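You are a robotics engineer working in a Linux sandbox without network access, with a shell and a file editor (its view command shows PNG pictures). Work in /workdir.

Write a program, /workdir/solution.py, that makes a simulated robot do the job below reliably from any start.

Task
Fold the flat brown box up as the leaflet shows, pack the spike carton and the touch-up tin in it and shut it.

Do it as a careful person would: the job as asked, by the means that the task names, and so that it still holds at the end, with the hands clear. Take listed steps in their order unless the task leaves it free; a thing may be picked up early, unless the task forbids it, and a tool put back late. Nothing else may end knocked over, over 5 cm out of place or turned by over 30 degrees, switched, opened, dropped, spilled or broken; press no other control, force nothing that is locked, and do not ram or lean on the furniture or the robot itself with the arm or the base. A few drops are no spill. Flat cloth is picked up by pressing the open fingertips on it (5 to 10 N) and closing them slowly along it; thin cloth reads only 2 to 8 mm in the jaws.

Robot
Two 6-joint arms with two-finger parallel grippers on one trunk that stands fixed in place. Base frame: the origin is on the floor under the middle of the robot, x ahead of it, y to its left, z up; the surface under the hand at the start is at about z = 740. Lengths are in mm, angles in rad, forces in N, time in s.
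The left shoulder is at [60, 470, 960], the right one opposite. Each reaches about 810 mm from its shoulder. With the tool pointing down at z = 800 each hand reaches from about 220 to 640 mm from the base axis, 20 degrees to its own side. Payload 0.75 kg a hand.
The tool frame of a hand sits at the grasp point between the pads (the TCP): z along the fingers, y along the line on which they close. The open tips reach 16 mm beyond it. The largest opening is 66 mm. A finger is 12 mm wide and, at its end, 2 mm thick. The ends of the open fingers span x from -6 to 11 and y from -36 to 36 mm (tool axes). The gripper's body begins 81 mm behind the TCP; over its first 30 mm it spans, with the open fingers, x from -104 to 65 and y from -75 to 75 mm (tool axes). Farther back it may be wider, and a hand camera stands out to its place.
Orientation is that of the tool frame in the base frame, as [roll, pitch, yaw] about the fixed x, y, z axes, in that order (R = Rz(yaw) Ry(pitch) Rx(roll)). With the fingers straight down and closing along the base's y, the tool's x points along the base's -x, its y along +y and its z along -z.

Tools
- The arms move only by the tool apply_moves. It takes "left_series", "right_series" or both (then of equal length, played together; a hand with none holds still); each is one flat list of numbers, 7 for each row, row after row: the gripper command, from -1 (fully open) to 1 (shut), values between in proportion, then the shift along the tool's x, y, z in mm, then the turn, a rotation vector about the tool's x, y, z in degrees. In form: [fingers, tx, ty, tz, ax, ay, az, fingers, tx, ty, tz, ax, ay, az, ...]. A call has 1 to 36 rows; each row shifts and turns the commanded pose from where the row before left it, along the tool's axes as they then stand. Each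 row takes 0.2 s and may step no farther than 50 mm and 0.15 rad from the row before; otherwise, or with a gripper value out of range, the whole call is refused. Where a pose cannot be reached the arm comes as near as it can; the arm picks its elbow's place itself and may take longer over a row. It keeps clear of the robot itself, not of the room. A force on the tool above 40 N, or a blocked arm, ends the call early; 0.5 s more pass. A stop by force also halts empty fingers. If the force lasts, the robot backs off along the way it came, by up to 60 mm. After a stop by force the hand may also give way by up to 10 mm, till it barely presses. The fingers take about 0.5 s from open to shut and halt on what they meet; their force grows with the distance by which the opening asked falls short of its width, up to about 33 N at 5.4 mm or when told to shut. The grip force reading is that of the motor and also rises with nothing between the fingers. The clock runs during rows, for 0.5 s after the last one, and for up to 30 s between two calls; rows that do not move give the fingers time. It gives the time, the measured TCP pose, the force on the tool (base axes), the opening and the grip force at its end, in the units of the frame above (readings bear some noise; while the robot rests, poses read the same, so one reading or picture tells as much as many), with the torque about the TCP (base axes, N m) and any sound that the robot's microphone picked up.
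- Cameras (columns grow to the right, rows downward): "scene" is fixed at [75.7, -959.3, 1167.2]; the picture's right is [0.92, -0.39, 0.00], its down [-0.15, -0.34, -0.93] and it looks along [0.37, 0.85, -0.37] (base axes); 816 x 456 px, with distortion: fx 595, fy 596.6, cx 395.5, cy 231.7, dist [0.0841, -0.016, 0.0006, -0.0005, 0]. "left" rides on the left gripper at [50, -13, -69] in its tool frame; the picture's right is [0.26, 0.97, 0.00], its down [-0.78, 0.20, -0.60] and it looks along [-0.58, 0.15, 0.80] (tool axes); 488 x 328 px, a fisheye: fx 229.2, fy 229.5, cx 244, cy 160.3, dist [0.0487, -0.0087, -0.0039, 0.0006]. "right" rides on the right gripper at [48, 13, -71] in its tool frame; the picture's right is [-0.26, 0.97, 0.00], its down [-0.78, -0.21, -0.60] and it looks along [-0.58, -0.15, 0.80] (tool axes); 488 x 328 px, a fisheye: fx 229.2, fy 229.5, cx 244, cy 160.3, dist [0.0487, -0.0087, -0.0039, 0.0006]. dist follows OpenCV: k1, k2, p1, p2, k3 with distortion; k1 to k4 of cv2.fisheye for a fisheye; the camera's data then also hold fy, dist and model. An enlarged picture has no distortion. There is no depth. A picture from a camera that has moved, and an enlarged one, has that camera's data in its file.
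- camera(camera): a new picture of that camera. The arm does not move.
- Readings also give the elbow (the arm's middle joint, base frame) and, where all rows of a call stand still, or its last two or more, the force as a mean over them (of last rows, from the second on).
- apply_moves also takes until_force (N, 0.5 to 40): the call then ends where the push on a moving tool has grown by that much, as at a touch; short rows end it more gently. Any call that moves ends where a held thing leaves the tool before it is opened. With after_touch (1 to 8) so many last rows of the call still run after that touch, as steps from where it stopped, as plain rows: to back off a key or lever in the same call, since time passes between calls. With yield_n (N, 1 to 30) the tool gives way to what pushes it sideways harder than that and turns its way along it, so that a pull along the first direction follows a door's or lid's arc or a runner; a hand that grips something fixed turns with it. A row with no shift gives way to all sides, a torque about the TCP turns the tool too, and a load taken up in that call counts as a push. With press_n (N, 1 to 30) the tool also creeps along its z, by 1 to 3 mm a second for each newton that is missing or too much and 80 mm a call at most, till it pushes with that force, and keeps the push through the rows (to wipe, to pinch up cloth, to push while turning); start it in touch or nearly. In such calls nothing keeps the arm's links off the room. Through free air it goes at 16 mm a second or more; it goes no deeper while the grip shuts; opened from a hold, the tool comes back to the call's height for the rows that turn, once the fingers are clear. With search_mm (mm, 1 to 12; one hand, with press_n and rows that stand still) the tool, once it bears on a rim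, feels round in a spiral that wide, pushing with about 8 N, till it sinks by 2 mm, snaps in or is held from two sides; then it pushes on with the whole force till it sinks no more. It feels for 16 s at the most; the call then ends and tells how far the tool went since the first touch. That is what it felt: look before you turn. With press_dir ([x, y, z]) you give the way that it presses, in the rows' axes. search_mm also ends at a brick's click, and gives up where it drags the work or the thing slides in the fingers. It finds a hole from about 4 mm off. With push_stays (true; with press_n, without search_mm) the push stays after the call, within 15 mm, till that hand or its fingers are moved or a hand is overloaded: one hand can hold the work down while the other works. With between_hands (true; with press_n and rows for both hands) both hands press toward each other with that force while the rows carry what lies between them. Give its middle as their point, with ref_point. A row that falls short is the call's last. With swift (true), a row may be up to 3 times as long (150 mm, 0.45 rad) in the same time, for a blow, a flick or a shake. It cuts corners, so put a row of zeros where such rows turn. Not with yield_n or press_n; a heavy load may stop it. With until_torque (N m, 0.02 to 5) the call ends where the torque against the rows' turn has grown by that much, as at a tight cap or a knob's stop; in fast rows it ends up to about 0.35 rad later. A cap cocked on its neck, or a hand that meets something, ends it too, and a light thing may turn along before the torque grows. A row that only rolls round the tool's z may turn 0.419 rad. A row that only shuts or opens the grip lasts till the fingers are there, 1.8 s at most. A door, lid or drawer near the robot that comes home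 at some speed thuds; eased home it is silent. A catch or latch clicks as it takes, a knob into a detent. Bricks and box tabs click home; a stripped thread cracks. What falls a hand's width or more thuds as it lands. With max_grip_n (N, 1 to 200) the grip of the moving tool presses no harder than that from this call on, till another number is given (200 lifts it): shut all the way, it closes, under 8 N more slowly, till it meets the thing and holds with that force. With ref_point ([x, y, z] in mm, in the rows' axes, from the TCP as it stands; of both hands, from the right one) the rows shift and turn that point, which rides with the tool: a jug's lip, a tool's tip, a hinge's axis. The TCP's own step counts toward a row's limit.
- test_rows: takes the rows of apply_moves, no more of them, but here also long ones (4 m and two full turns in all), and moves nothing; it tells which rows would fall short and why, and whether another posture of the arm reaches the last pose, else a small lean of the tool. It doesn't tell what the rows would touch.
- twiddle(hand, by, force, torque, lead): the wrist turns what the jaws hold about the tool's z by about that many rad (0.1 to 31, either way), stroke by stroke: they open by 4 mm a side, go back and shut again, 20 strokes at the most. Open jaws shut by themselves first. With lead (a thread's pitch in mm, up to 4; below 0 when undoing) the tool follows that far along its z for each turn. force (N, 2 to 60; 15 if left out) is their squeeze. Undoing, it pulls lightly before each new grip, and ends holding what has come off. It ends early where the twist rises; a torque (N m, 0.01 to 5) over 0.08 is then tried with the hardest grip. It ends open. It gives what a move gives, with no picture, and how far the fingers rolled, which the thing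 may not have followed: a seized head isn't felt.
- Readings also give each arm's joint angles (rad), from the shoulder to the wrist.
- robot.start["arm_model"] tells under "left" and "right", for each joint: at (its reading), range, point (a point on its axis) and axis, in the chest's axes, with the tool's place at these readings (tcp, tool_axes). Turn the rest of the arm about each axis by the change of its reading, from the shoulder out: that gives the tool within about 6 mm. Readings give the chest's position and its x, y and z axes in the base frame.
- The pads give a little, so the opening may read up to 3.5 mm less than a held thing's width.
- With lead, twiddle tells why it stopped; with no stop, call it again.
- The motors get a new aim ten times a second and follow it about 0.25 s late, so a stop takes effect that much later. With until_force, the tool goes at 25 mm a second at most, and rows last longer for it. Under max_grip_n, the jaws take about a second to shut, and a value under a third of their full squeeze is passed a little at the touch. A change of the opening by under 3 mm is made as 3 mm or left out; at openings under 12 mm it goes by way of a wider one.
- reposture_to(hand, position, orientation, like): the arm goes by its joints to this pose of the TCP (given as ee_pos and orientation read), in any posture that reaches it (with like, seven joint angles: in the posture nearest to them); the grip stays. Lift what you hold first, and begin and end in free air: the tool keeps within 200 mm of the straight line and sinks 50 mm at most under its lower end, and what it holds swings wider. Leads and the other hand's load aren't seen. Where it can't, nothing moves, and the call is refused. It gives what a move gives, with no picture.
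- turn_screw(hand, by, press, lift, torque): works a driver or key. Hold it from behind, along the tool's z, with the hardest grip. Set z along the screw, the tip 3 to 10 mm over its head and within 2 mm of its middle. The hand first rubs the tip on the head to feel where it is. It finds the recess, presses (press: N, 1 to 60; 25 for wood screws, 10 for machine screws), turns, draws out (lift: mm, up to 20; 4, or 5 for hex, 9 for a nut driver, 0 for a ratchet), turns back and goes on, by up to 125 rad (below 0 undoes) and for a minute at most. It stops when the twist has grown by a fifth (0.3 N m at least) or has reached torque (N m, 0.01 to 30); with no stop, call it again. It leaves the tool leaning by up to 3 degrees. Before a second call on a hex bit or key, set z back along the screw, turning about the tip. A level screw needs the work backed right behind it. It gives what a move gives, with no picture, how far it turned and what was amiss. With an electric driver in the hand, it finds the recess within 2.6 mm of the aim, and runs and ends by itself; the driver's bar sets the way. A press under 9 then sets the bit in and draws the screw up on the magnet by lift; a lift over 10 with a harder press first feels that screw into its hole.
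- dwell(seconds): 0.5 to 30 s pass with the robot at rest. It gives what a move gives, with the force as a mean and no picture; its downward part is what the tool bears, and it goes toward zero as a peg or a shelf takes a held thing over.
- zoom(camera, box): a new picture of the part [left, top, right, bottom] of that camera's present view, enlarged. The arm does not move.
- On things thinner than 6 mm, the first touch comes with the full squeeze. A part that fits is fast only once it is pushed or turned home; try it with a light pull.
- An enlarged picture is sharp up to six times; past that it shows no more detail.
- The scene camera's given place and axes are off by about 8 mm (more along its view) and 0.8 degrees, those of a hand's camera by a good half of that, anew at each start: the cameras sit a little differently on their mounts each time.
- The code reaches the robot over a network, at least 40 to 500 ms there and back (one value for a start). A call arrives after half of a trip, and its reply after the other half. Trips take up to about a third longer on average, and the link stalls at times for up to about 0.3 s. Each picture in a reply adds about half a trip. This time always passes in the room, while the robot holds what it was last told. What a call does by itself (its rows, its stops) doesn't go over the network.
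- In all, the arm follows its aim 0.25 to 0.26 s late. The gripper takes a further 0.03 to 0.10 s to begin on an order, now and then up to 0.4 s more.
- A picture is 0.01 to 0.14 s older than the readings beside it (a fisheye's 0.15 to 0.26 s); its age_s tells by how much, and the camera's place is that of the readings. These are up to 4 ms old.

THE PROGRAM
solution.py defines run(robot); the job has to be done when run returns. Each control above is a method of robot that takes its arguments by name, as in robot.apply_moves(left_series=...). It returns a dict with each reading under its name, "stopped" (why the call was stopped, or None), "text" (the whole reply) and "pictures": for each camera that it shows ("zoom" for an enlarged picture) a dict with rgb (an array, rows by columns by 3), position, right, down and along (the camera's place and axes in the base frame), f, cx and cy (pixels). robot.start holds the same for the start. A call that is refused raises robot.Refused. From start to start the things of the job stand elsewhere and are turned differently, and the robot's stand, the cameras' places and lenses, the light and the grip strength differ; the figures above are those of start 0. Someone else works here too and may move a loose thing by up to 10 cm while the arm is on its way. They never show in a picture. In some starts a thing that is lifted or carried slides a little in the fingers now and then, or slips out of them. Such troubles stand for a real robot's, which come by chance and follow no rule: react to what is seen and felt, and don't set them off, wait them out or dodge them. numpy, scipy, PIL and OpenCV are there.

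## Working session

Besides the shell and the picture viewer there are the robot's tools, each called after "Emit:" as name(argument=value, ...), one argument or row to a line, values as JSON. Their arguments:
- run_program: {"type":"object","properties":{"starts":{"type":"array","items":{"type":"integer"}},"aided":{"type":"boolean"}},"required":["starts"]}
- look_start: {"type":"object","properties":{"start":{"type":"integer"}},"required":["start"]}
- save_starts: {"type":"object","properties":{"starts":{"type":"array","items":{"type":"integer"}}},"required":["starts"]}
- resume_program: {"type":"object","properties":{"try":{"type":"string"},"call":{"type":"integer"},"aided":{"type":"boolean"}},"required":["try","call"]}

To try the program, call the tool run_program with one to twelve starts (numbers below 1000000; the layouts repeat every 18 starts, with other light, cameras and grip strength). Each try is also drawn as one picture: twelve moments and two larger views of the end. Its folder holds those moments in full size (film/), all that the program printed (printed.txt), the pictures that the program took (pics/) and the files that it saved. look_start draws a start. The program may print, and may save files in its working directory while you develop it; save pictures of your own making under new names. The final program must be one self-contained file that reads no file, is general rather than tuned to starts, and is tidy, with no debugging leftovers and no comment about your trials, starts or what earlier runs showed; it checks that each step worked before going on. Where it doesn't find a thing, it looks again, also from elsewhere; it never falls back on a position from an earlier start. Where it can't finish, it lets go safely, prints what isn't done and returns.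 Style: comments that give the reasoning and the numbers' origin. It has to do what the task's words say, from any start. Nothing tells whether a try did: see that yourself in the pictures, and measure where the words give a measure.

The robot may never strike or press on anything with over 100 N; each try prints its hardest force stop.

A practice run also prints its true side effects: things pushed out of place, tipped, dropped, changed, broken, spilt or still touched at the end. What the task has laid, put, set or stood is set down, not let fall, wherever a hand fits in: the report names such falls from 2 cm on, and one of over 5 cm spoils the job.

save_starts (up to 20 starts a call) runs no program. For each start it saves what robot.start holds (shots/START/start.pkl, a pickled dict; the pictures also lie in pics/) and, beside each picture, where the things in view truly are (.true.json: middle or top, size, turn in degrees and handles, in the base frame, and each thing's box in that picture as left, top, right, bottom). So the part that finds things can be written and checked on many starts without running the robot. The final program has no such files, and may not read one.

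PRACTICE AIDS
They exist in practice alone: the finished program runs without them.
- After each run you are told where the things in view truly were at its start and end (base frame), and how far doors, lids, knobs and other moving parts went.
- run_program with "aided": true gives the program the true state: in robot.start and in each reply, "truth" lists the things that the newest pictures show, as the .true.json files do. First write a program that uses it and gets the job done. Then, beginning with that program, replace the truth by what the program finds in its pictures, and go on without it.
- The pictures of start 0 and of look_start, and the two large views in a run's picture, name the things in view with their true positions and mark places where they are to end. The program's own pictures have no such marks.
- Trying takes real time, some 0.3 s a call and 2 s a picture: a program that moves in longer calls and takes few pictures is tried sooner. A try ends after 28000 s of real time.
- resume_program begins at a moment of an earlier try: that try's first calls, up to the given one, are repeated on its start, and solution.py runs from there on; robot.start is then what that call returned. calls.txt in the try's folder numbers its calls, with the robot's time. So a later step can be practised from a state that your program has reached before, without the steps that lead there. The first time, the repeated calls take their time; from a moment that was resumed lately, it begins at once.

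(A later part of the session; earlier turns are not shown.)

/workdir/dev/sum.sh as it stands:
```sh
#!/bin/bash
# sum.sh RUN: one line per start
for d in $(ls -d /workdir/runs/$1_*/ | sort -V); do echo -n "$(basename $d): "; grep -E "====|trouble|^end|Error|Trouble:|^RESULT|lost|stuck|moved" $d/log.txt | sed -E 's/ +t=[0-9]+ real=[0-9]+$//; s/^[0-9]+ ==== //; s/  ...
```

```bash
cd /workdir; cat src/e_vision.py src/g_sight.py
```

```text
# ---------------------------------------------------------------- seeing

CARD_TINT = 0.45                # log(red / blue) of the card, over that of the bench
CORNERS = np.array([[9.7, -33, 15.3], [9.7, 33, 15.3]])     # corners of the open fingertips nearest the camera


def pick(image, uv):
    """Image values at pixel positions of any shape; 0 outside."""
    flat = np.ascontiguousarray(uv, np.float32).reshape(-1, 2)
    rows = np.pad(flat, ((0, 512 - len(flat) % 512), (0, 0))).reshape(-1, 512, 2)
    values = cv2.remap(image, rows, None, cv2.INTER_LINEAR)
    return values.reshape(-1, *image.shape[2:])[:len(flat)].reshape(uv.shape[:-1] + image.shape[2:])


class View:
    """One picture. `given` is where its camera is said to be, T where it is believed to be."""

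    def __init__(self, name, picture, tool, bench=None):
        self.name, self.lens, self.tool = name, picture, tool
        self.T = self.given = pose(np.column_stack([picture[k] for k in ('right', 'down', 'along')]), picture['position'])
        rgb = cv2.GaussianBlur(picture['rgb'].astype(np.float32), (0, 0), 0.7) + 2
        self.size = rgb.shape[:2]
        tint, light = np.log(rgb[..., 0] / rgb[..., 2]), np.log(rgb.mean(2))
        self.bench = self.bench_colour(tint, light) if bench is None else bench
        self.tint, self.light = (tint - self.bench[0]) / CARD_TINT, light - self.bench[1]
        # The robot is dark grey and hides what is behind it. Shaded card is as dark, but the redder for it,
        # the print on the items is blue, and thin dark lines are the card's cut edges.
        dark = (self.light < np.where(self.tint > -0.6, -0.85, -2)) & (self.tint + self.light < 0)
        dark = cv2.morphologyEx(np.uint8(dark), cv2.MORPH_OPEN, np.ones((5, 5), np.uint8))
        self.known = 1 - cv2.dilate(dark, np.ones((5, 5), np.uint8)).astype(np.float32)
        self.card = np.clip(self.tint, 0, 1)
        self.vote = (2 * self.card - 1) * self.known

    def bench_colour(self, tint, light):
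        """The bench is the least red of the large, bright areas in front of the robot."""
        grid = np.stack(np.meshgrid(np.arange(220, 640, 8), np.arange(-380, 200, 8), [TABLE]), -1).reshape(-1, 3)
        uv = self.project(grid)
        uv = uv[((uv > 2) & (uv < np.array(self.size[::-1]) - 3)).all(1)]
        tints, lights = pick(tint, uv), pick(light, uv)
        bright = lights > np.percentile(lights, 80) - 0.6
        grey = bright & (np.abs(tints - np.percentile(tints[bright], 15)) < 0.1)
        return np.median(tints[grey]), np.median(lights[grey])

    def project(self, points, T=None):
        x, y, z = np.moveaxis(xf(inv(self.T if T is None else T), points), -1, 0)
        lens, k = self.lens, self.lens.get('dist')
        if lens.get('model') == 'fisheye':
            r = np.hypot(x, y) + 1e-9
            t = np.minimum(np.arctan2(r, z), 1.6)
            t2 = t * t
            scale = t * (1 + t2 * (k[0] + t2 * (k[1] + t2 * (k[2] + t2 * k[3])))) / r
            x, y = x * scale, y * scale
        else:
            x, y = x / np.maximum(z, 1), y / np.maximum(z, 1)
            if k is not None:
                r2 = np.minimum(x * x + y * y, 1.5)
                scale = 1 + r2 * (k[0] + r2 * (k[1] + r2 * k[4]))
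                x, y = (x * scale + 2 * k[2] * x * y + k[3] * (r2 + 2 * x * x),
                        y * scale + k[2] * (r2 + 2 * y * y) + 2 * k[3] * x * y)
        return np.stack([lens['cx'] + lens['f'] * x, lens['cy'] + lens.get('fy', lens['f']) * y], -1)

    def cover(self, where):
        """The pixels that the card would cover."""
        mask = np.zeros(self.size, np.uint8)
        for T, points in zip(where, RINGS):
            low, high = (np.clip(16 * self.project(xf(T, points + z * UP)), -1e5, 1e5) for z in (0, CARD))
            for ring in (low, (low + high) / 2, high):
                cv2.fillPoly(mask, [ring.astype(np.int32)], 1, shift=4)
        return mask.astype(np.float32)

    def outline(self, where):
        """The card's silhouette: panels, flat points, pixels, outward normals and pixels per mm."""
        a, b, c = (self.project(lying(where, RIM_PANEL, RIM + step)) for step in (0, CARD * UP, RIM_WAY))
        scale = np.linalg.norm(c - a, axis=1, keepdims=True) + 1e-9
        normal = (c - a)[:, ::-1] * [1, -1] / scale
        mask, found = self.cover(where), []
        for n in (normal, -normal):
            outer = (dot(b - a, n) > 0)[:, None]
            uv = np.where(outer, b, a)
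            free = pick(mask, uv[:, None] + n[:, None] * np.array([2.0, 4.0, 6.0])[:, None]).max(1) < 0.3
            found.append(np.c_[RIM_PANEL, RIM + outer * CARD * UP, uv, n, scale][free & (pick(mask, uv - n) > 0.5)])
        found = np.vstack(found)
        return found[:, 0].astype(int), found[:, 1:4], found[:, 4:6], found[:, 6:8], found[:, 8]

    def edges(self, uv, normal, reach):
        """Along each normal: how far off the step from card to bench lies, if there is one, and if it could show."""
        steps = np.arange(-reach - 4, reach + 5)
        line = uv[:, None] + normal[:, None] * steps[:, None]
        values, known = pick(self.card, line), pick(self.known, line)
        n = 2 * reach + 3
        drop = sum(values[:, 3 - i:3 - i + n] - values[:, 3 + i:3 + i + n] for i in (1, 2, 3)) / 3
        clear = np.min([known[:, i:i + n] for i in range(7)], 0) > 0.5
        rank = np.where(clear, drop * (1 - 0.4 * (steps[3:-3] / reach) ** 2), 0)[:, 1:-1]
        rows, best = np.arange(len(uv)), rank.argmax(1) + 1
        before, peak, after = (drop[rows, best + i] for i in (-1, 0, 1))
        fine = np.clip(0.5 * (before - after) / np.minimum(before - 2 * peak + after, -1e-3), -1, 1)
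        return steps[3:-3][best] + fine, clear[rows, best] & (peak > 0.35), clear[:, reach + 1]


    def fingertips(self, others):
        """The top corners of the open fingers, which stay dark wedges whatever passes behind them."""
        light = np.max([view.light for view in [self] + others], 0)
        corners = []
        for guess, way in zip(self.project(xf(self.tool, CORNERS)), ((0.5, -0.87), (-0.35, -0.94))):
            u, v = (guess - (45, 40)).astype(int)
            patch = cv2.resize(np.exp(light[v:v + 85, u:u + 90]), None, fx=4, fy=4)
            dark, bright = np.percentile(patch, [4, 60])
            _, labels, stats, _ = cv2.connectedComponentsWithStats((patch < 0.6 * dark + 0.4 * bright).astype(np.uint8))
            pixels = np.argwhere(labels == 1 + stats[1:, cv2.CC_STAT_AREA].argmax())[:, ::-1]
            out = pixels @ way
            corners.append((pixels[out > out.max() - 1].mean(0) + 0.5) / 4 - 0.5 + (u, v))
        return np.array(corners)

# ---------------------------------------------------------------- keeping track of box and cameras

BOX = np.arange(3)
OWN = {'scene': np.arange(3, 9), 'left': np.arange(9, 21), 'right': np.arange(21, 33)}
# Spreads in mm and degrees. The mounts' are the given ones; of the joints, the two rolls have the most play.
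SCENE_DOUBT, MOUNT_DOUBT = [6, 6, 12, 0.6, 0.6, 0.6], [3, 3, 6.5, 0.35, 0.35, 0.35]
JOINT_DOUBT, JOINT_DRIFT = [1, 1, 1, 3.5, 1.5, 3.5], [0.12, 0.15, 0.2, 0.35, 0.3, 0.35]
# How far from the model's outline edges are sought in each round of a fit, in pixels.
NEAR, FAR = (16, 10, 6, 4), (34, 24, 16, 10, 6, 4)
# The share of the outline that was found, of how many points that could show; the state, its covariance; the fold angles.
Fit = namedtuple('Fit', 'share count x P angles')


class Sight:
    """A Kalman filter over the box's place (x, y, yaw), the cameras' mounts and the joints' offsets.

    Every picture of the box tells where that hand truly is, for the card's outline is known."""

    def __init__(self, robot, arms):
        self.robot, self.arms, self.bench, self.chart = robot, arms, {}, None
        self.x = np.zeros(33)
        self.P = np.diag(np.r_[np.ones(3), SCENE_DOUBT, np.tile(MOUNT_DOUBT + JOINT_DOUBT, 2)] ** 2)

    def camera(self, view, x):
        own = x[OWN[view.name]]
        T = view.given @ pose(turned(own[3:6]), own[:3])
        return T if view.name == 'scene' else bent(view.name, view.tool, own[6:]) @ inv(view.tool) @ T

    def view(self, name):
        tool = self.arms.read(name) if name in HANDS else None
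        view = View(name, self.robot.camera(camera=name)['pictures'][name], tool, self.bench.get(name))
        self.bench.setdefault(name, view.bench)
        view.T = self.camera(view, self.x)
        return view

    def expect(self, place, mm, deg):
        """The box may have moved: it is about there now."""
        self.x[BOX], self.P[BOX], self.P[:, BOX] = place, 0, 0
        self.P[BOX, BOX] = mm ** 2, mm ** 2, deg ** 2

    def loosen(self, mm, deg):
        """The box may have been pushed by this much."""
        self.P[BOX, BOX] += mm ** 2, mm ** 2, deg ** 2

    def suppose(self, B):
        """The box has been taken there."""
        self.x[BOX], self.arms.frame = place_of(B), on_table(*place_of(B))

    def mount(self, views):
        """Finds a hand camera's place on its mount from where the fingertips show."""
        view, own = views[0], OWN[views[0].name][:6]
        seen, corners = view.fingertips(views[1:]).ravel(), xf(view.tool, CORNERS)
        shown = lambda m: view.project(corners, view.given @ pose(turned(m[3:]), m[:3])).ravel()
        m, stiff = np.zeros(6), np.diag(1 / np.array(MOUNT_DOUBT) ** 2)
        for _ in range(4):
            J = np.array([shown(m + 0.01 * e) - shown(m) for e in np.eye(6)]) / 0.01
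            m += np.linalg.solve(J @ J.T + stiff, J @ (seen - shown(m)) - stiff @ m)
        if np.abs(seen - shown(m)).max() < 2.5:
            self.x[own], self.P[np.ix_(own, own)] = m, np.linalg.inv(J @ J.T + stiff)

    def backed(self, view, points):
        """Which of these points show in front of the bench; floor and wall have the card's colour."""
        ray = points - view.T[:3, 3]
        return on_bench(self.chart, points + ray * (TABLE - points[:, 2:]) / np.minimum(ray[:, 2:], -1)) > 8

    def fit(self, views, angles, reaches=NEAR, start=None):
        """Robust least squares on the distances from the model's outline to the card's edge in the pictures.

        The angles of bent creases are fitted too, by a few degrees."""
        P, names = self.P.copy(), [name for name in PANELS if abs(angles[name]) > 2]
        for name in {view.name for view in views} - {'scene'}:
            P[OWN[name][6:], OWN[name][6:]] += np.square(JOINT_DRIFT)
        stiff = block_diag(np.linalg.inv(P), np.eye(len(names)) / 3.0 ** 2)
        prior = np.r_[self.x, [angles[name] for name in names]]
        panels = lambda z: posed(on_table(*z[BOX]), {**angles, **dict(zip(names, z[33:]))})
        z, steps = np.r_[self.x if start is None else start, prior[33:]], 0.01 * np.eye(len(prior))
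        for reach in reaches:
            where, rows, hits, count = panels(z), [], 0, 0
            shapes = {k: panels(z + steps[k]) for k in np.r_[BOX, 33:len(z)]}
            for view in views:
                view.T = self.camera(view, z)
                panel, flat, uv, normal, scale = view.outline(where)
                off, found, could = view.edges(uv, normal, reach)
                if self.chart is not None:
                    backed = self.backed(view, lying(where, panel, flat))
                    found, could = found & backed, could & backed
                hits, count = hits + (found & could & (np.abs(off) < 1.5 + 1.5 * scale)).sum(), count + could.sum()
                panel, flat, uv, normal = panel[found], flat[found], uv[found], normal[found]
                J, points = np.zeros((len(z), len(uv))), lying(where, panel, flat)
                for k, shape in shapes.items():
                    J[k] = dot(view.project(lying(shape, panel, flat)) - uv, normal) / 0.01
                for k in OWN[view.name]:
                    J[k] = dot(view.project(points, self.camera(view, z + steps[k])) - uv, normal) / 0.01
                # An edge is good to about a pixel and a millimetre; neighbours share their errors, hence the factor.
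                rows.append((J, off[found], 1.5 * (0.7 + scale[found]) * max(1, reach / 6)))
            J, off, sigma = (np.concatenate(part, -1) for part in zip(*rows))
            change = np.zeros(len(z))
            for _ in range(4):
                weight = 1 / (sigma ** 2 * (1 + ((off - change @ J) / (0.25 * reach)) ** 2))
                H = stiff + (J * weight) @ J.T
                change = np.linalg.solve(H, stiff @ (prior - z) + J @ (weight * off))
            z = z + change
        return Fit(hits / max(count, 1), count, z[:33], np.linalg.inv(H)[:33, :33], {**angles, **dict(zip(names, z[33:]))})

    def placed(self, views, x):
        """The views, with their cameras where this state has them."""
        for view in views:
            view.T = self.camera(view, x)
        return views

    def accept(self, fit, views):
        self.x, self.P = fit.x, fit.P
        self.arms.frame, self.arms.offset = on_table(*fit.x[BOX]), {h: fit.x[OWN[h][6:]] for h in HANDS}
        self.placed(views, fit.x)


def search_box(views, angles, xs, ys, yaws):
    """The place on this grid at which the card shows inside the model's outline and none around it."""
    points = card(angles, above=-9)
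    around = np.stack(np.meshgrid(np.arange(-180, 181, 22), np.arange(-235, 380, 22), [0]), -1).reshape(-1, 3)
    distance = cdist(around[:, :2], points[:, :2]).min(1)
    inside, around = points[::9], around[(distance > 14) & (distance < 42)]
    points = np.vstack([inside, around])
    weight = np.r_[np.full(len(inside), 1 / len(inside)), np.full(len(around), -1 / len(around))]
    shifts = np.stack(np.meshgrid(xs, ys, [0]), -1).reshape(-1, 1, 3)
    scores = np.array([sum(pick(view.vote, view.project(shifts + xf(on_table(0, 0, yaw), points))) @ weight for view in views)
                       for yaw in yaws])
    i, j = np.unravel_index(scores.argmax(), scores.shape)
    return np.array([*shifts[j, 0, :2], yaws[i]])
```

```bash
cd /workdir; cat src/g_sight2.py src/h_items.py; cat dev/z_dev.py dev/x3.py; cat dev/slides.py
```

```text
# ---------------------------------------------------------------- reading the fold angles

def family(name):
    """A panel and all that hang on it."""
    return [name] + [member for child, panel in PANELS.items() if panel[0] == name for member in family(child)]


def cut_edge(name):
    """Points along a panel's outline, except along its creases."""
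    points = rim(PANELS[name][3], 6)[0]
    others = np.vstack([rim(panel[3], 1)[0] for other, panel in PANELS.items() if other != name])
    return points[cdist(points, others).min(1) > 1] + CARD / 2 * UP


# Each panel's shape on a 1 mm grid that begins at GRID, and the angles that its crease can take.
GRID = np.array([-150, -200])
STENCILS = {name: cv2.fillPoly(np.zeros((550, 300), np.uint8), [np.int32(np.round(panel[3] - GRID))], 1) for name, panel in PANELS.items()}
CUT_EDGES = {name: cut_edge(name) for name in PANELS}
RANGES = {'floor': (0, 96), 'back': (0, 96), 'side': (0, 120), 'front': (0, 96), 'top': (0, 96), 'inner': (0, 108), 'lid': (0, 96),
          'flap': (0, 108), 'wing': (0, 120), 'front ear': (-60, 132), 'back ear': (-60, 132)}


def meet(rays, T, name):
    """How far each ray (eye, direction) goes to meet a panel, and the upward part of the face's normal there."""
    T = np.float32(inv(T))
    eye, way = rays[:, :3] @ T[:3, :3].T + T[:3, 3], rays[:, 3:6] @ T[:3, :3].T
    t = (CARD / 2 - eye[:, 2]) / (way[:, 2] + 1e-9)
    hit = (t > 0) & (pick(STENCILS[name], eye[:, :2] + t[:, None] * way[:, :2] - GRID) > 0)
    return np.where(hit, t, np.inf), -np.sign(way[:, 2]) * T[2, 2]


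class Likeness:
    """Compares the pictures with the box as it would look at given fold angles, ray by ray.

    The card is redder than the bench, and as the light comes from above, the more upright the darker.
    A panel that is seen edge on covers no rays, so sharp lines along the cut edges count too."""

    def __init__(self, views, B, chart):
        self.views, self.B, self.eyes, self.lines, parts = views, B, [], [], []
        for view in views:
            T = inv(B) @ view.T
            eye, middle = T[:3, 3], MIDDLE[:3, 3] - T[:3, 3]
            step = 3.5 / max(np.linalg.norm(middle), 300)       # 3.5 mm at the box
            u, v = np.meshgrid(*[np.arange(-half, half, step) for half in np.array(view.size[::-1]) / 2 / view.lens['f']])
            r = np.hypot(u, v)
            way = np.stack([u * np.sinc(r / np.pi), v * np.sinc(r / np.pi), np.cos(r)], -1).reshape(-1, 3) @ T[:3, :3].T
            way = way[np.linalg.norm(cross(way, middle), axis=1) < 290]
            tint, light, known = pick(np.dstack([view.tint, view.light, view.known]), view.project(xf(B, eye + 500 * way))).T
            red = np.clip((tint - 0.3 + 0.3 * np.minimum(light, 0)) / 0.4, 0, 1)
            # Red counts against empty space only in front of the bench, for floor and wall are red too.
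            backed = on_bench(chart, xf(B, eye - way * eye[2] / np.minimum(way[:, 2:], -0.01))) > 8
            level = np.percentile(light[backed & (red > 0.9)], 85) if (backed & (red > 0.9)).any() else 0
            parts.append(np.c_[np.tile(eye, (len(way), 1)), way, red, light - level, red * np.where(backed, 1, 0.3)][known > 0.9])
            contrast = sum(cv2.morphologyEx(layer, cv2.MORPH_GRADIENT, np.ones((5, 5), np.uint8)) for layer in (view.light, view.card / 3))
            self.lines.append((np.clip((contrast - 0.1) / 0.2, 0, 1) - 0.4) * view.known)
            self.eyes.append(eye)
        self.rays = np.float32(np.vstack(parts))

    @staticmethod
    def paint(rays, where, names, behind=None):
        """For each ray the distance to the nearest of these panels, and how badly its pixel fits that."""
        depth, misfit = behind or (np.inf, rays[:, 8])
        for name in names:
            t, upward = meet(rays, where[name], name)
            # Measured on the log scale: level card is 0.1 darker than its brightest parts, upright card 0.6.
            shade = np.minimum(((rays[:, 7] + 0.6 - 0.5 * upward) / 0.5) ** 2, 0.8)
            depth, misfit = np.minimum(t, depth), np.where(t < depth, 1 - rays[:, 6] * (1 - shade), misfit)
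        return depth, misfit

    def sharpness(self, where, names):
        """How much of these panels' cut edges shows where it should."""
        points = np.vstack([xf(where[name], CUT_EDGES[name]) for name in names])
        rays = np.vstack([np.c_[np.tile(eye, (len(points), 1)), points - eye] for eye in self.eyes])
        in_sight = np.min([meet(rays, where[name], name)[0] for name in PANELS], 0) > 0.98
        return np.concatenate([pick(lines, view.project(xf(self.B, points))) for view, lines in zip(self.views, self.lines)]) @ in_sight

    def misfit(self, angles, rays, names, behind=None):
        """A point of a cut edge, one every 6 mm, weighs as much as the four rays that pass near it."""
        where = placed(angles)
        return self.paint(rays, where, names, behind)[1].sum() - 4 * self.sharpness(where, names)

    def best_angle(self, angles, name):
        """Tries all angles of one crease. Where the pictures can't tell, the present one stands."""
        moving, where, crease = family(name), placed(angles), PANELS[name][1]
        radius = np.linalg.norm(np.vstack([SPREAD[each][:, :2] for each in moving]) - crease, axis=1).max()
        rays = self.rays[np.linalg.norm(cross(self.rays[:, 3:6], xf(where[name], [*crease, 0]) - self.rays[:, :3]), axis=1) < radius + 3]
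        rest = self.paint(rays, where, [each for each in PANELS if each not in moving])
        cost = cache(lambda a: self.misfit({**angles, name: a}, rays, moving, rest) + 0.3 * abs(a - angles[name]))
        low, high = RANGES[name.strip('+-')]
        best = min([angles[name], *range(low, high + 1, 12 if len(moving) > 3 else 6)], key=cost)
        for step in 6, 3, 1.5:
            best = min([best, max(best - step, low), min(best + step, high)], key=cost)
        return best

    def best_angles(self, guesses, names):
        """Crease by crease from the floor outward, from each of the guesses."""
        found = []
        for angles in map(dict, guesses):
            for _ in range(3):
                before = dict(angles)
                for name in PANELS:
                    if name in names:
                        angles[name] = self.best_angle(angles, name)
                if len(names) == 1 or max(abs(angles[name] - before[name]) for name in names) < 8:
                    break
            found.append(angles)
        return min(found, key=lambda angles: self.misfit(angles, self.rays, PANELS))

# ---------------------------------------------------------------- the bench and the things on it

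# Where the hands look from at first. Fingertip (left hand; the right one mirrors it), way and angle of
# the lean, and the line on which the jaws close.
SURVEY = [(np.array([400, 330, 230]), np.array([0, 1]), 16, np.array([1, 0, 0])),
          (np.array([370, 150, 260]), np.array([-1, 0]), 12, np.array([0, 1, 0])),
          (np.array([350, 120, 170]), np.array([0, -1]), 20, np.array([0, 1, 0]))]
SHIFTS = (0, 0, 0), (50, 15, -10), (-45, 45, 0)     # of these places, to look again from elsewhere
# An item's frame lies under its middle; the jaws close along its y. Sizes as measured in pictures.
CARTON, TIN = 'spike carton', 'touch-up tin'
ITEM_WIDTH, ITEM_HEIGHT = {CARTON: 50.0, TIN: 54.0}, 20.5
ITEM_POINTS = {CARTON: spread(whole([(47.5, -25), (47.5, 25)]), 12) + 18 * UP,
               TIN: spread([27 * np.array(cs(a)) for a in range(0, 360, 30)], 14) + 18 * UP}
BENCH_X, BENCH_Y = np.arange(180, 760, 5.0), np.arange(-560, 480, 5.0)
BENCH_CELLS = np.stack(np.meshgrid(BENCH_X, BENCH_Y, indexing='ij'), -1)


def on_bench(chart, points):
    """What a chart of the bench says at these points."""
    return pick(chart, (points[..., [1, 0]] - [BENCH_Y[0], BENCH_X[0]]) / 5)


def from_above(views, xs, ys, height, layers):
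    """Some layers of the views, laid on a level plane and averaged, and how well each cell was seen."""
    grid = np.stack(np.meshgrid(xs, ys, [TABLE + height], indexing='ij'), -1)[:, :, 0]
    total, weight = 0, 1e-9
    for view in views:
        uv, ray = view.project(grid), grid - view.T[:3, 3]
        # Near, steep views count most: they are sharp, and tall things hide little in them.
        w = pick(view.known, uv) * (ray[..., 2] / dot(ray, ray) * 300) ** 4 * (ray @ view.T[:3, 2] > 0)
        total, weight = total + pick(np.dstack(layers(view)), uv).reshape(*w.shape, -1) * w[..., None], weight + w
    return total / weight[..., None], weight


def item_marks(name, x, y):
    """The tests for an item at these points of its frame: (layer, where it is high, where it is low)."""
    if name == TIN:
        r = np.hypot(x, y)
        return [(0, r < 21, (r > 22) & (r < 30))]
    top, near = (abs(x) < 47.5) & (abs(y) < 25), (abs(x) < 56) & (abs(y) < 33)
    stripe = top & (y > 9)
    return [(0, stripe, near & ~stripe & (y > 0)), (1, top & ~stripe, near & ~top | stripe)]


def find_item(views, name, xs, ys, yaws):
    """The best place for an item on this grid, and how well it fits. The tin's lid is blue; the
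    carton is white with a blue stripe along one side."""
    step = xs[1] - xs[0]
    pad = step * np.arange(1, int(66 / step))
    wide = [np.r_[v[0] - pad[::-1], v, v[-1] + pad] for v in (xs, ys)]
    layers = lambda view: [np.clip(-view.tint / 0.6 - 0.3, 0, 1), np.clip(view.light / 0.5, -1.5, 1)]
    picture = from_above(views, *wide, ITEM_HEIGHT, layers)[0].astype(np.float32)
    u, v = np.meshgrid(*[np.r_[-pad[::-1], 0, pad]] * 2, indexing='ij')
    best = -1.0, None
    for yaw in yaws if name == CARTON else [0]:
        c, s = cs(yaw)
        scores = [cv2.matchTemplate(np.ascontiguousarray(picture[..., layer]), np.float32(high / high.sum() - low / low.sum()), cv2.TM_CCORR)
                  for layer, high, low in item_marks(name, c * u + s * v, c * v - s * u)]
        score = np.prod(np.clip(scores, 0, 1), 0) ** (1 / len(scores))
        i, j = np.unravel_index(score.argmax(), score.shape)
        best = max(best, (score[i, j], (xs[i], ys[j], yaw)), key=lambda entry: entry[0])
    return best


def locate_item(views, name, near=None, within=0):
    """The pose of an item, looked for near a place or all over the bench; None if it does not show."""
    xs, ys = (np.arange(200, 700, 4.0), np.arange(-420, 440, 4.0)) if near is None else (v + np.arange(-within, within + 1, 4.0) for v in near[:2])
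    x, y, yaw = find_item(views, name, xs, ys, range(0, 360, 10))[1]
    fine = np.arange(-6, 6.1, 1.0)
    score, place = find_item(views, name, x + fine, y + fine, yaw + 1.5 * fine)
    return on_table(*place) if score > 0.35 else None


def bare(view):
    """The pixels that look like bench, grey and even, and those far enough from the robot's outline to tell."""
    contrast = cv2.morphologyEx(cv2.GaussianBlur(view.light, (0, 0), 1.0), cv2.MORPH_GRADIENT, np.ones((5, 5), np.uint8))
    tells = cv2.erode(view.known, np.ones((9, 9), np.uint8))
    return [tells * ((abs(view.tint) < 0.35) & (view.light > -0.5) & (contrast < 0.13)), tells]


def bench_map(views, covered):
    """For each cell its distance from the rim of the free bench, and points of the fixtures at that rim.

    covered: points of the box and the items, under which the bench is free too."""
    share, weight = from_above(views, BENCH_X, BENCH_Y, 0, bare)
    free, weight = np.uint8(share[..., 0] > 0.5 * share[..., 1]), weight * share[..., 1]
    for x, y, z in covered:
        cv2.circle(free, (round((y - BENCH_Y[0]) / 5), round((x - BENCH_X[0]) / 5)), 4 if z < TABLE + 6 else 6, 1, -1)
    _, labels, stats, _ = cv2.connectedComponentsWithStats(cv2.morphologyEx(free, cv2.MORPH_OPEN, np.ones((7, 7), np.uint8)))
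    free = binary_fill_holes(labels == 1 + stats[1:, cv2.CC_STAT_AREA].argmax())
    # Beyond the bench's left end is air. The leaflet and the rack stand at the back; neither is tall at its foot.
    end = BENCH_Y[free[(BENCH_X > 300) & (BENCH_X < 550)].mean(0) > 0.5].max()
    x, y = np.meshgrid(BENCH_X, BENCH_Y, indexing='ij')
    depth = 5 * distance_transform_edt(~free) * ((x > 450) & (y < end - 30) & (weight > 1e-2))
    fixtures = [np.c_[x[ring], y[ring], np.full(ring.sum(), TABLE + z)][::3]
                for z, inside in ((30, 10), (95, 35)) for ring in [(depth >= inside) & (depth < inside + 5)]]
    return np.float32(5 * distance_transform_edt(np.pad(free, 1))[1:-1, 1:-1]), np.vstack(fixtures)

# ================================================================ development only
import pickle, time, traceback
np.set_printoptions(precision=1, suppress=True, linewidth=200)
TRUE = {'front': 'front wall', 'top': 'wall top', 'inner': 'inner wall', 'back': 'back wall', 'lid': 'lid', 'flap': 'lid flap',
        'side+': 'right side', 'side-': 'left side', 'front ear+': 'right front ear', 'front ear-': 'left front ear',
        'back ear+': 'right back ear', 'back ear-': 'left back ear', 'wing+': 'right lid wing', 'wing-': 'left lid wing'}
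SHORT = {'front': 'FW', 'top': 'WT', 'inner': 'IW', 'back': 'BW', 'lid': 'L', 'flap': 'LF', 'side+': 'S+', 'side-': 'S-', 'front ear+': 'fe+', 'front ear-': 'fe-', 'back ear+': 'be+', 'back ear-': 'be-', 'wing+': 'W+', 'wing-': 'W-', 'floor': 'T'}
def log(*a):
    with open('log.txt', 'a') as f: print(*a, file=f)
def I(v): return '(' + ','.join('%d' % round(float(k)) for k in v) + ')'
class Spy:
    def __init__(s, robot):
        s.Refused = robot.Refused
        s.robot, s.start, s.T, s.n, s.shots, s.last, s.rec, s.job = robot, robot.start, {}, 0, [], robot.start, [], None; s.take(robot.start)
    def take(s, r):
        for t in r.get('truth') or []: s.T[t['name'].replace('flat brown box ', '')] = t
    def __getattr__(s, name):
        def call(*a, **k):
            r = getattr(s.robot, name)(*a, **k); s.n += 1; s.take(r)
            if name == 'camera':
                s.shots.append(dict(n=s.n, name=k['camera'], picture=r['pictures'][k['camera']], angles=s.angles(), place=s.place(), T=dict(s.T),
                                    read={q: s.last[q] for q in s.last if q.endswith(('_ee_pos', '_orientation', '_gripper_width'))}))
            elif name != 'zoom':
                s.last = r; A = s.job.arms
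                s.rec.append(dict(n=s.n, r={q: r[q] for q in r if q not in ('pictures', 'truth')}, sent=dict(A.sent), goal=dict(A.goal), load=dict(A.load), frame=A.frame, offset=dict(A.offset),
                                  opts={q: len(v) // 7 if 'series' in q else v for q, v in k.items()}, angles=s.angles(), place=s.place(), items={q: s.T.get(q) for q in (CARTON, TIN)}))
            return r
        return call
    def angles(s):
        if 'flat brown box' not in s.T: return None
        a = {n: s.T[t]['now'] for n, t in TRUE.items() if t in s.T}; a['floor'] = float(s.T['flat brown box']['tilt'])
        if 'back' in a: a['back'] -= a['floor']
        return a
    def place(s):
        b = s.T.get('flat brown box')
        if not b: return None
        if b['tilt'] > 3 and 'back wall' in s.T:
            w = s.T['back wall']; yaw = np.degrees(np.arctan2(w['axis'][1], w['axis'][0]))
            return np.r_[np.array(w['pivot'][:2]) - 81.5 * np.array(cs(yaw + 90)), yaw]
        return np.array([*b['centre'][:2], b['yaw']])
    def save(s): pickle.dump(s.shots, open('shots.pkl', 'wb')); pickle.dump(s.rec, open('rec.pkl', 'wb'))
import glob, copy
CFG = dict(resume=None, stop=None, truth=True, quiet=())
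class Stop(Exception): pass
class Dev(Job):
    def __init__(s, spy):
        s.spy, s.shown, s.states, s.t0 = spy, {}, {}, time.time()
        if CFG['resume']:
            run, n = CFG['resume']; d = (glob.glob(f'/workdir/runs/{run}') or sorted(glob.glob(f'/workdir/runs/{run}_*')))[-1]
            st = pickle.load(open(d + '/states.pkl', 'rb'))[n]; spy.start = st['arms']['reply']; spy.last = spy.start
            Job.__init__(s, spy); spy.n = n; spy.T = st['T']; s.first = CFG.get('first', st['what'])
            s.arms.__dict__.update(st['arms']); s.sight.__dict__.update(st['sight']); s.__dict__.update(st['job'])
        else: Job.__init__(s, spy); s.first = None
    def keep(s, what):
        s.states[s.spy.n] = copy.deepcopy(dict(what=what, T=s.spy.T, arms={k: v for k, v in s.arms.__dict__.items() if k != 'robot'},
            sight={k: v for k, v in s.sight.__dict__.items() if k not in ('robot', 'arms')},
            job={k: v for k, v in s.__dict__.items() if k not in ('spy', 'shown', 'states', 't0', 'arms', 'sight', 'go', 'aim', 'tip', 'first')}))
    def steps(s):
        on = s.first is None
        for step in Job.steps(s):
            on = on or step[0] == s.first
            if step[0] == CFG['stop']: s.keep(step[0]); log(s.spy.n, 'STOP', step[0]); raise Stop()
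            if on: s.what = step[0]; yield step
    def status(s):
        a = s.spy.angles(); out = []
        if a:
            for k, v in a.items():
                if abs(v - s.shown.get(k, 0)) > 1.5: out.append('%s=%d' % (SHORT[k], round(v))); s.shown[k] = v
            p = s.spy.place(); q = s.shown.get('place')
            if q is None or np.hypot(*(p - q)[:2]) > 1.5 or abs((p[2] - q[2] + 180) % 360 - 180) > 0.7:
                out.append('box' + I(p) + ('' if q is None else 'd' + I(place_of(inv(on_table(*q)) @ on_table(*p))))); s.shown['place'] = p
            for name in CARTON, TIN:
                if name in s.spy.T:
                    t = s.spy.T[name]; c = np.r_[t.get('centre', t.get('top')), t.get('yaw', 0) * (name == CARTON), t.get('tilt', 0)]
                    if np.abs(c - s.shown.get(name, 0)).max() > 2: out.append(name[-3:] + I(c)); s.shown[name] = c
        if s.arms.heard != s.shown.get('heard', ''): out.append('HEARD ' + s.arms.heard[len(s.shown.get('heard', '')):]); s.shown['heard'] = s.arms.heard
        return ' '.join(out)
    def note(s, what, *w):
        if what == 'step': s.keep(s.what); log('\n%d ==== %s  t=%.0f real=%.0f' % (s.spy.n, s.what, s.arms.reply['t'], time.time() - s.t0)); return
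        if what == 'travel' and w[0] >= 8: return
        if what == 'look':
            cams, q = w; x, ang = q.x, q.angles; p = s.spy.place(); a = s.spy.angles()
            txt = '%s %.2f/%d' % (cams, q.share, q.count)
            if p is not None: txt += ' err' + I(np.r_[(x[:3] - p)[:2], (x[2] - p[2] + 180) % 360 - 180])
            txt += ' d' + I(place_of(inv(s.B) @ on_table(*x[:3])))
            if cams != 'left' and cams != 'right': txt += ' [' + ' '.join('%s=%d' % (SHORT[k], round(v)) for k, v in ang.items() if k in s.expected or abs(v - s.angles[k]) > 5) + ']'
            if a: txt += ''.join(' %s%+d' % (SHORT[k], round(v - a[k])) for k, v in ang.items() if k in a and abs(v - a[k]) > 3.5)
        elif what == 'plan':
            how = w[1]; txt = 'm=%.0f ' % w[0]
            if how: txt += how[0] + ''.join(' along%s side%d flip%d' % (I(k.origin[:2]), k.side, k.flip) for k in how if isinstance(k, Across))
        else:
            txt = ''
            for k in w:
                if isinstance(k, str) and k in HANDS:
                    txt += ' %s%s%s w%d f%s' % (k[0].upper(), I(s.tip(k)), I(s.tip(k) - tip_of(s.aim(k))), round(s.arms.width(k)), I(s.B[:3, :3].T @ s.arms.reply[k + '_ft_force']))
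                elif isinstance(k, np.ndarray): txt += ' ' + I(place_of(k) if k.ndim == 2 else k)
                else: txt += ' %.1f' % k if isinstance(k, float) else ' ' + str(k)
        log(s.spy.n, what, txt.strip(), '|', s.status())
    def begin(s):
        if not CFG['resume']:
            Job.begin(s); log('begin', I(place_of(s.B)), {k[-3:]: I(place_of(T)) for k, T in s.items.items()}, '|', s.status())
        if CFG.get('hook'): CFG['hook'](s)
def run(robot):
    spy = Spy(robot); J = Dev(spy); spy.job = J
    import builtins; globals()['print'] = lambda *a, **k: builtins.print(*a, **k) if k else log('RESULT', *a)
    try: J.work(); log('DONE', J.status())
    except Stop: pass
    except Exception: log(traceback.format_exc()[-1200:])
    spy.n in J.states or J.keep('end'); log('end n=%d t=%.0f real=%.0f' % (spy.n, J.arms.reply['t'], time.time() - J.t0))
    pickle.dump(J.states, open('states.pkl', 'wb')); spy.save()
exec(open('/workdir/dev/off2.py').read())
import re
def corners(spot):
    for name,p in PANELS.items():
        o=np.float32(p[3])
        if cv2.pointPolygonTest(o,(float(spot[0]),float(spot[1])),False)>=0:
            (x0,y0),(x1,y1)=o.min(0),o.max(0); u,v=(spot[0]-x0)/(x1-x0),(spot[1]-y0)/(y1-y0)
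            return np.array([(x0,y0),(x1,y0),(x0,y1),(x1,y1)]),np.array([(1-u)*(1-v),u*(1-v),(1-u)*v,u*v])
def need(spots,B,to):
    D=inv(gliding(B,to,.45))@gliding(B,to,.55); F=np.zeros(2); M=0; a,b=np.array(spots,float)
    for s in spots:
        c,w=corners(s); v=xf(D,np.c_[c,np.zeros(4)])[:,:2]-c; f=w[:,None]*v/np.linalg.norm(v,axis=1,keepdims=True); F+=f.sum(0); r=c-a; M+=(r[:,0]*f[:,1]-r[:,1]*f[:,0]).sum()
    L=np.linalg.norm(b-a); e=(b-a)/L; n=np.array([-e[1],e[0]]); pb=M/L; pa=F@n-pb; t=np.linspace(-1,2,61)*(F@e)
    return np.maximum(np.hypot(pa,t),np.hypot(pb,F@e-t)).min()
out=[]
for f in sorted(sum((glob.glob(f'/workdir/runs/{r}_*/log.txt') for r in sys.argv[1:]),[])):
    rec=pickle.load(open(f[:-7]+'rec.pkl','rb')); L=open(f).read().split('\n'); step=''
    for i,l in enumerate(L):
        m=re.match(r'\d+ ==== (.*?)  t=',l)
        if m: step=m[1]
        m=re.match(r'(\d+) slide [-\d.]+ (\(.*?\)) (\(.*?\)) (\(.*?\))',l)
        if not m: continue
        ns=[int(k.split()[0]) for k in L[i+1:i+6] if ' slid ' in k]
        if len(ns)<3: continue
        e0=[e for e in rec if e['n']<ns[0]][-1]; e1=[e for e in rec if e['n']<=ns[2]+3][-1]
        B=e0['frame']; to=on_table(*eval(m[2])); spots=[eval(m[3]),eval(m[4])]
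        got=inv(on_table(*e0['place']))@on_table(*e1['place']); want=inv(B)@to; P=np.c_[spots,[0,0]]
        miss=np.linalg.norm(xf(got,P)-xf(want,P),axis=1); way=np.linalg.norm(xf(want,P)-P,axis=1)
        out.append((need(spots,B,to),f.split('/')[-2],step,spots,I(way),I(miss),miss.max()/way.max(),round(place_of(want)[2])))
out.sort(key=lambda o:o[0])
for o in out: print('%.2f %-12s %-9s %-24s way%-10s miss%-10s %.2f turn %d'%(o[0],o[1],o[2],str(o[3]).replace(' ',''),*o[4:]))
```

```bash
cd /workdir; python3 dev/slides.py 083 084 | awk '{print}' | cut -c1-130
```

```text
1.00 083_start12  back wall [(0,-30),(0,270)]        way(13,13)    miss(1,1)      0.10 turn 0
1.00 083_start17  front ear+ [(0,-110),(0,170)]       way(105,105)  miss(7,7)      0.07 turn 0
1.00 083_start16  back wall [(0,270),(0,-30)]        way(9,9)      miss(1,1)      0.11 turn 0
1.00 083_start11  back wall [(0,270),(0,-30)]        way(110,111)  miss(10,10)    0.09 turn 1
1.00 083_start15  back wall [(0,-30),(0,270)]        way(12,12)    miss(0,3)      0.27 turn 0
1.00 083_start2   back wall [(0,270),(0,-30)]        way(110,110)  miss(10,10)    0.09 turn 1
1.00 083_start18  back wall [(0,-30),(0,270)]        way(16,16)    miss(2,3)      0.20 turn -1
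1.00 083_start6   back wall [(0,270),(0,-30)]        way(10,10)    miss(1,1)      0.11 turn 0
1.00 083_start2   back wall [(0,270),(0,-30)]        way(10,10)    miss(1,0)      0.07 turn 0
1.00 083_start21  back wall [(0,-30),(0,270)]        way(129,128)  miss(10,9)     0.08 turn -1
1.01 083_start12  back wall [(0,-30),(0,270)]        way(130,129)  miss(14,14)    0.11 turn -1
1.01 083_start9   back wall [(0,-30),(0,270)]        way(130,129)  miss(13,12)    0.10 turn -1
1.01 083_start18  back wall [(0,-30),(0,270)]        way(133,131)  miss(16,16)    0.12 turn -1
1.01 083_start17  back wall [(0,-30),(0,270)]        way(15,15)    miss(2,3)      0.20 turn -1
1.01 083_start6   back wall [(0,270),(0,-30)]        way(116,115)  miss(8,9)      0.07 turn -1
1.01 083_start15  front ear+ [(0,-170),(0,110)]       way(108,106)  miss(9,9)      0.09 turn -2
1.01 083_start11  back wall [(0,270),(0,-30)]        way(11,11)    miss(4,2)      0.33 turn 0
1.01 083_start16  back wall [(0,230),(0,-30)]        way(113,111)  miss(10,10)    0.09 turn -2
1.01 083_start9   back wall [(0,-30),(0,270)]        way(13,13)    miss(2,3)      0.24 turn -1
1.01 083_start15  back wall [(0,-30),(0,270)]        way(127,125)  miss(12,13)    0.10 turn -2
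1.01 084_start43  front ear- [(0,-170),(0,110)]       way(106,103)  miss(13,11)    0.12 turn -3
1.01 083_start18  near side [(0,-170),(0,110)]       way(182,152)  miss(25,17)    0.14 turn -9
1.01 084_start36  near side [(0,-170),(0,110)]       way(181,151)  miss(18,11)    0.10 turn -9
1.01 083_start17  back wall [(0,-30),(0,270)]        way(129,126)  miss(15,16)    0.12 turn -3
1.01 084_start49  front ear- [(0,-170),(0,110)]       way(109,106)  miss(11,11)    0.10 turn -3
1.01 083_start16  near side [(0,270),(0,-30)]        way(222,227)  miss(10,44)    0.19 turn -16
1.01 083_start17  far side  [(0,-170),(0,110)]       way(93,97)    miss(5,6)      0.06 turn -1
1.01 083_start11  near side [(0,170),(0,-110)]       way(144,169)  miss(9,19)     0.11 turn 7
1.02 083_start21  front ear- [(0,-170),(0,110)]       way(104,100)  miss(15,14)    0.15 turn -3
1.02 084_start50  front ear- [(0,-170),(0,110)]       way(111,108)  miss(15,13)    0.13 turn -3
1.02 084_start49  far side  [(0,-170),(0,110)]       way(72,110)   miss(5,6)      0.05 turn -9
1.02 084_start43  far side  [(0,-170),(0,110)]       way(67,98)    miss(6,8)      0.09 turn -8
1.02 084_start36  front ear- [(0,-170),(0,110)]       way(108,104)  miss(11,10)    0.10 turn -5
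1.02 083_start18  front ear- [(0,-170),(0,110)]       way(111,107)  miss(16,15)    0.14 turn -4
1.02 084_start41  front ear- [(0,-170),(0,110)]       way(111,107)  miss(11,11)    0.10 turn -4
1.02 083_start15  far side  [(0,-170),(0,110)]       way(81,108)   miss(3,4)      0.03 turn -7
1.02 084_start41  far side  [(0,-170),(0,110)]       way(65,101)   miss(6,5)      0.06 turn -9
1.02 083_start9   near side [(0,-170),(0,110)]       way(115,71)   miss(13,6)     0.11 turn -20
1.02 083_start21  far side  [(0,-170),(0,170)]       way(124,182)  miss(7,13)     0.07 turn -14
1.02 084_start37  far side  [(0,170),(0,-110)]       way(67,98)    miss(4,4)      0.04 turn -8
1.03 084_start49  near side [(55,-170),(0,110)]      way(182,97)   miss(136,3)    0.75 turn 34
1.03 083_start9   front ear- [(0,-170),(0,110)]       way(115,109)  miss(15,14)    0.13 turn -5
1.03 083_start12  front ear- [(0,-170),(0,110)]       way(112,106)  miss(11,11)    0.10 turn -5
1.03 083_start11  far side  [(0,170),(0,-110)]       way(52,83)    miss(3,4)      0.05 turn -8
1.03 083_start11  back ear+ [(0,170),(0,-110)]       way(101,96)   miss(9,10)     0.09 turn -5
1.03 084_start50  far side  [(0,-170),(0,110)]       way(66,104)   miss(4,5)      0.05 turn -10
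1.03 083_start2   back ear+ [(0,170),(0,-110)]       way(106,100)  miss(7,8)      0.07 turn -6
1.03 084_start37  back ear+ [(0,170),(0,-110)]       way(104,98)   miss(5,5)      0.05 turn -6
1.03 084_start46  back ear+ [(0,170),(0,-110)]       way(104,99)   miss(9,10)     0.09 turn -6
1.03 083_start2   near side [(0,270),(0,-30)]        way(150,142)  miss(12,12)    0.08 turn -5
1.03 083_start17  near side [(55,-170),(0,110)]      way(183,145)  miss(125,7)    0.68 turn 25
1.03 084_start38  near side [(0,270),(0,-30)]        way(152,143)  miss(14,14)    0.09 turn -5
1.03 083_start6   back ear+ [(0,170),(0,-110)]       way(99,93)    miss(7,7)      0.07 turn -7
1.03 083_start21  back wall [(0,-30),(0,270)]        way(10,10)    miss(3,4)      0.35 turn 1
1.04 084_start38  back ear+ [(0,170),(0,-110)]       way(106,100)  miss(11,12)    0.11 turn -7
1.04 084_start41  near side [(55,-170),(0,110)]      way(104,80)   miss(11,5)     0.10 turn 11
1.04 084_start40  back ear+ [(0,170),(0,-110)]       way(106,99)   miss(11,11)    0.10 turn -7
1.04 084_start44  back ear+ [(0,170),(0,-110)]       way(111,103)  miss(11,11)    0.10 turn -8
1.04 084_start44  near side [(55,170),(0,-110)]      way(259,200)  miss(30,27)    0.12 turn -30
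1.04 083_start16  back ear+ [(0,170),(0,-110)]       way(107,99)   miss(6,7)      0.07 turn -9
1.04 084_start46  near side [(-55,270),(0,-30)]      way(221,205)  miss(5,0)      0.02 turn 11
1.04 083_start6   far side  [(0,140),(0,-170)]       way(91,160)   miss(7,18)     0.11 turn -14
1.05 084_start46  far side  [(0,170),(0,-110)]       way(60,106)   miss(4,5)      0.05 turn -12
1.05 083_start9   far side  [(0,-170),(0,110)]       way(42,95)    miss(7,4)      0.07 turn -13
1.06 083_start18  far side  [(0,-170),(0,110)]       way(33,84)    miss(5,4)      0.06 turn -13
1.06 083_start12  far side  [(0,-170),(0,110)]       way(69,142)   miss(8,12)     0.08 turn -17
1.06 084_start36  far side  [(0,-170),(0,110)]       way(37,91)    miss(6,11)     0.12 turn -13
1.07 084_start37  near side [(-55,270),(0,-30)]      way(207,110)  miss(12,5)     0.06 turn 32
1.07 083_start2   far side  [(0,170),(0,-110)]       way(54,106)   miss(4,8)      0.07 turn -12
1.07 084_start38  far side  [(0,170),(0,-110)]       way(49,99)    miss(4,10)     0.10 turn -12
1.09 083_start16  far side  [(0,140),(0,-170)]       way(75,180)   miss(6,21)     0.12 turn -21
1.17 084_start40  far side  [(0,170),(0,-110)]       way(40,105)   miss(8,7)      0.07 turn -18
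1.18 084_start40  near side [(0,170),(0,-110)]       way(64,58)    miss(28,7)     0.45 turn -25
1.19 083_start7   near side [(55,-110),(0,170)]      way(165,118)  miss(17,12)    0.10 turn 57
1.19 084_start50  near side [(0,-170),(0,110)]       way(64,36)    miss(21,4)     0.32 turn 19
1.20 083_start15  near side [(55,-110),(0,170)]      way(182,105)  miss(16,9)     0.09 turn 57
1.26 084_start43  near side [(55,-170),(0,110)]      way(217,71)   miss(213,1)    0.98 turn 56
1.31 084_start43  near side [(0,-170),(0,110)]       way(23,6)     miss(6,2)      0.24 turn 6
1.33 084_start50  near side [(0,-170),(0,110)]       way(20,4)     miss(6,4)      0.32 turn 5
1.33 084_start44  far side  [(0,170),(0,-110)]       way(28,107)   miss(8,13)     0.12 turn -17
1.34 084_start43  near side [(55,-170),(0,110)]      way(186,5)    miss(142,5)    0.76 turn 39
1.34 084_start49  near side [(55,-170),(0,110)]      way(139,3)    miss(104,2)    0.75 turn 28
1.34 084_start43  near side [(55,-170),(0,110)]      way(214,0)    miss(186,5)    0.87 turn 44
1.34 084_start43  near side [(55,-170),(0,110)]      way(141,2)    miss(109,5)    0.77 turn 29
1.34 084_start49  near side [(0,-170),(0,110)]       way(40,6)     miss(19,3)     0.48 turn 10
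1.34 084_start43  near side [(0,-170),(0,110)]       way(59,7)     miss(22,6)     0.37 turn 11
1.36 084_start49  near side [(0,-170),(0,110)]       way(103,6)    miss(40,5)     0.39 turn 20
1.36 083_start17  near side [(0,-170),(0,110)]       way(123,6)    miss(74,2)     0.60 turn 26
1.36 084_start43  near side [(0,-170),(0,110)]       way(107,3)    miss(54,2)     0.51 turn 22
1.36 083_start17  near side [(0,-170),(0,110)]       way(76,3)     miss(39,4)     0.51 turn 16
```

```bash
cd /workdir; dev/sum.sh 084; cat dev/ed.py dev/dry.sh; ls dev
```

```text
084_start36: near;far;be+;be-;fe+;fe-;front bent;front wall;tabs;back wall;TypeError: can't multiply sequence by non-int of type 'numpy.bool';end n=294;
084_start37: near;far;be-;be+;fe-;fe+;front bent;front wall;tabs;back wall;TypeError: can't multiply sequence by non-int of type 'numpy.bool';end n=296;
084_start38: near;far;be-;be+;fe-;fe+;front bent;front wall;tabs;back wall;TypeError: can't multiply sequence by non-int of type 'numpy.bool';end n=295;
084_start40: near;far;be-;be+;fe-;fe+;front bent;front wall;tabs;back wall;TypeError: can't multiply sequence by non-int of type 'numpy.bool';end n=301;
084_start41: near;far;be+;be-;fe+;fe-;front bent;front wall;tabs;back wall;TypeError: can't multiply sequence by non-int of type 'numpy.bool';end n=276;
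084_start43: near;17 trouble the carton is not where it was;near;58 trouble (right hand):  40 N ;near;93 trouble the box is not where it was;near;128 trouble the box is not where it was;near;204 trouble (left hand):  40 N ;near;far;be+;be-;fe+;fe-;front bent;front wall;tabs;back wall;TypeError: can't multiply sequence by non-int of type 'numpy.bool';end n=488;
084_start44: near;far;be-;be+;fe-;fe+;front bent;front wall;tabs;back wall;TypeError: can't multiply sequence by non-int of type 'numpy.bool';end n=298;
084_start46: near;far;be-;be+;fe-;fe+;front bent;front wall;tabs;back wall;TypeError: can't multiply sequence by non-int of type 'numpy.bool';end n=298;
084_start49: near;35 trouble the tin is not where it was;near;130 trouble (left hand):  40 N ;near;far;be+;be-;fe+;fe-;front bent;front wall;front wall;front wall;front wall;front wall;front wall;RESULT Stopped: it did not come out right. Not done: front wall, tabs, back wall, wing+, w;end n=630;
084_start50: near;far;be+;be-;fe+;fe-;front bent;front wall;tabs;back wall;TypeError: can't multiply sequence by non-int of type 'numpy.bool';end n=291;
def S(f,a,b):
    f=f if '/' in f else '/workdir/src/'+f; s=open(f).read(); assert s.count(a)==1,(f,a,s.count(a)); open(f,'w').write(s.replace(a,b))
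def C(f,a,z,b):
    f=f if '/' in f else '/workdir/src/'+f; s=open(f).read(); i=s.index(a); j=s.index(z,i) if z else len(s); open(f,'w').write(s[:i]+b+s[j:])
#!/bin/bash
cd /workdir; python3 dev/dry2.py $1 > /tmp/d1.txt 2>&1 & python3 dev/dry2.py $2 > /tmp/d2.txt 2>&1; wait; cat /tmp/d1.txt /tmp/d2.txt | sed -E 's/back ear/be/g; s/front ear/fe/g; s/ side//g; s/spike //; s/touch-up //; s/front bent/prise/; s/ \| /|/g' | tr '\n' ' ' | sed -E 's/ +calls ([0-9]+) rows [0-9]+ cpu ([0-9]+) / n\1 cpu\2\n/g'
arms.py
arms_old.py
base.py
benches.pkl
bm.py
dry.py
dry.sh
dry2.py
e1.py
e10.py
e11.py
e12.py
e13.py
e14.py
e15.py
e16.py
e17.py
e18.py
e19.py
e2.py
e20.py
e21.py
e22.py
e23.py
e24.py
e25.py
e26.py
e27.py
e28.py
e29.py
e3.py
e30.py
e31.py
e4.py
e5.py
e6.py
e7.py
e8.py
e9.py
ed.py
ev.py
ev.sh
ev_items.py
evs.py
final.sh
geo.py
iset.py
iv.py
job.py
job_old.py
last.sh
lg.sh
lib.py
mk.sh
mkset.py
mont.py
off.py
off2.py
plan.py
rc.py
rec.py
s1.pkl
s2.pkl
s3.pkl
s4.pkl
s5.pkl
s6.pkl
show.sh
slides.py
sum.sh
vlib.py
vw.py
x1.py
x2.py
x3.py
z_dev.py
```

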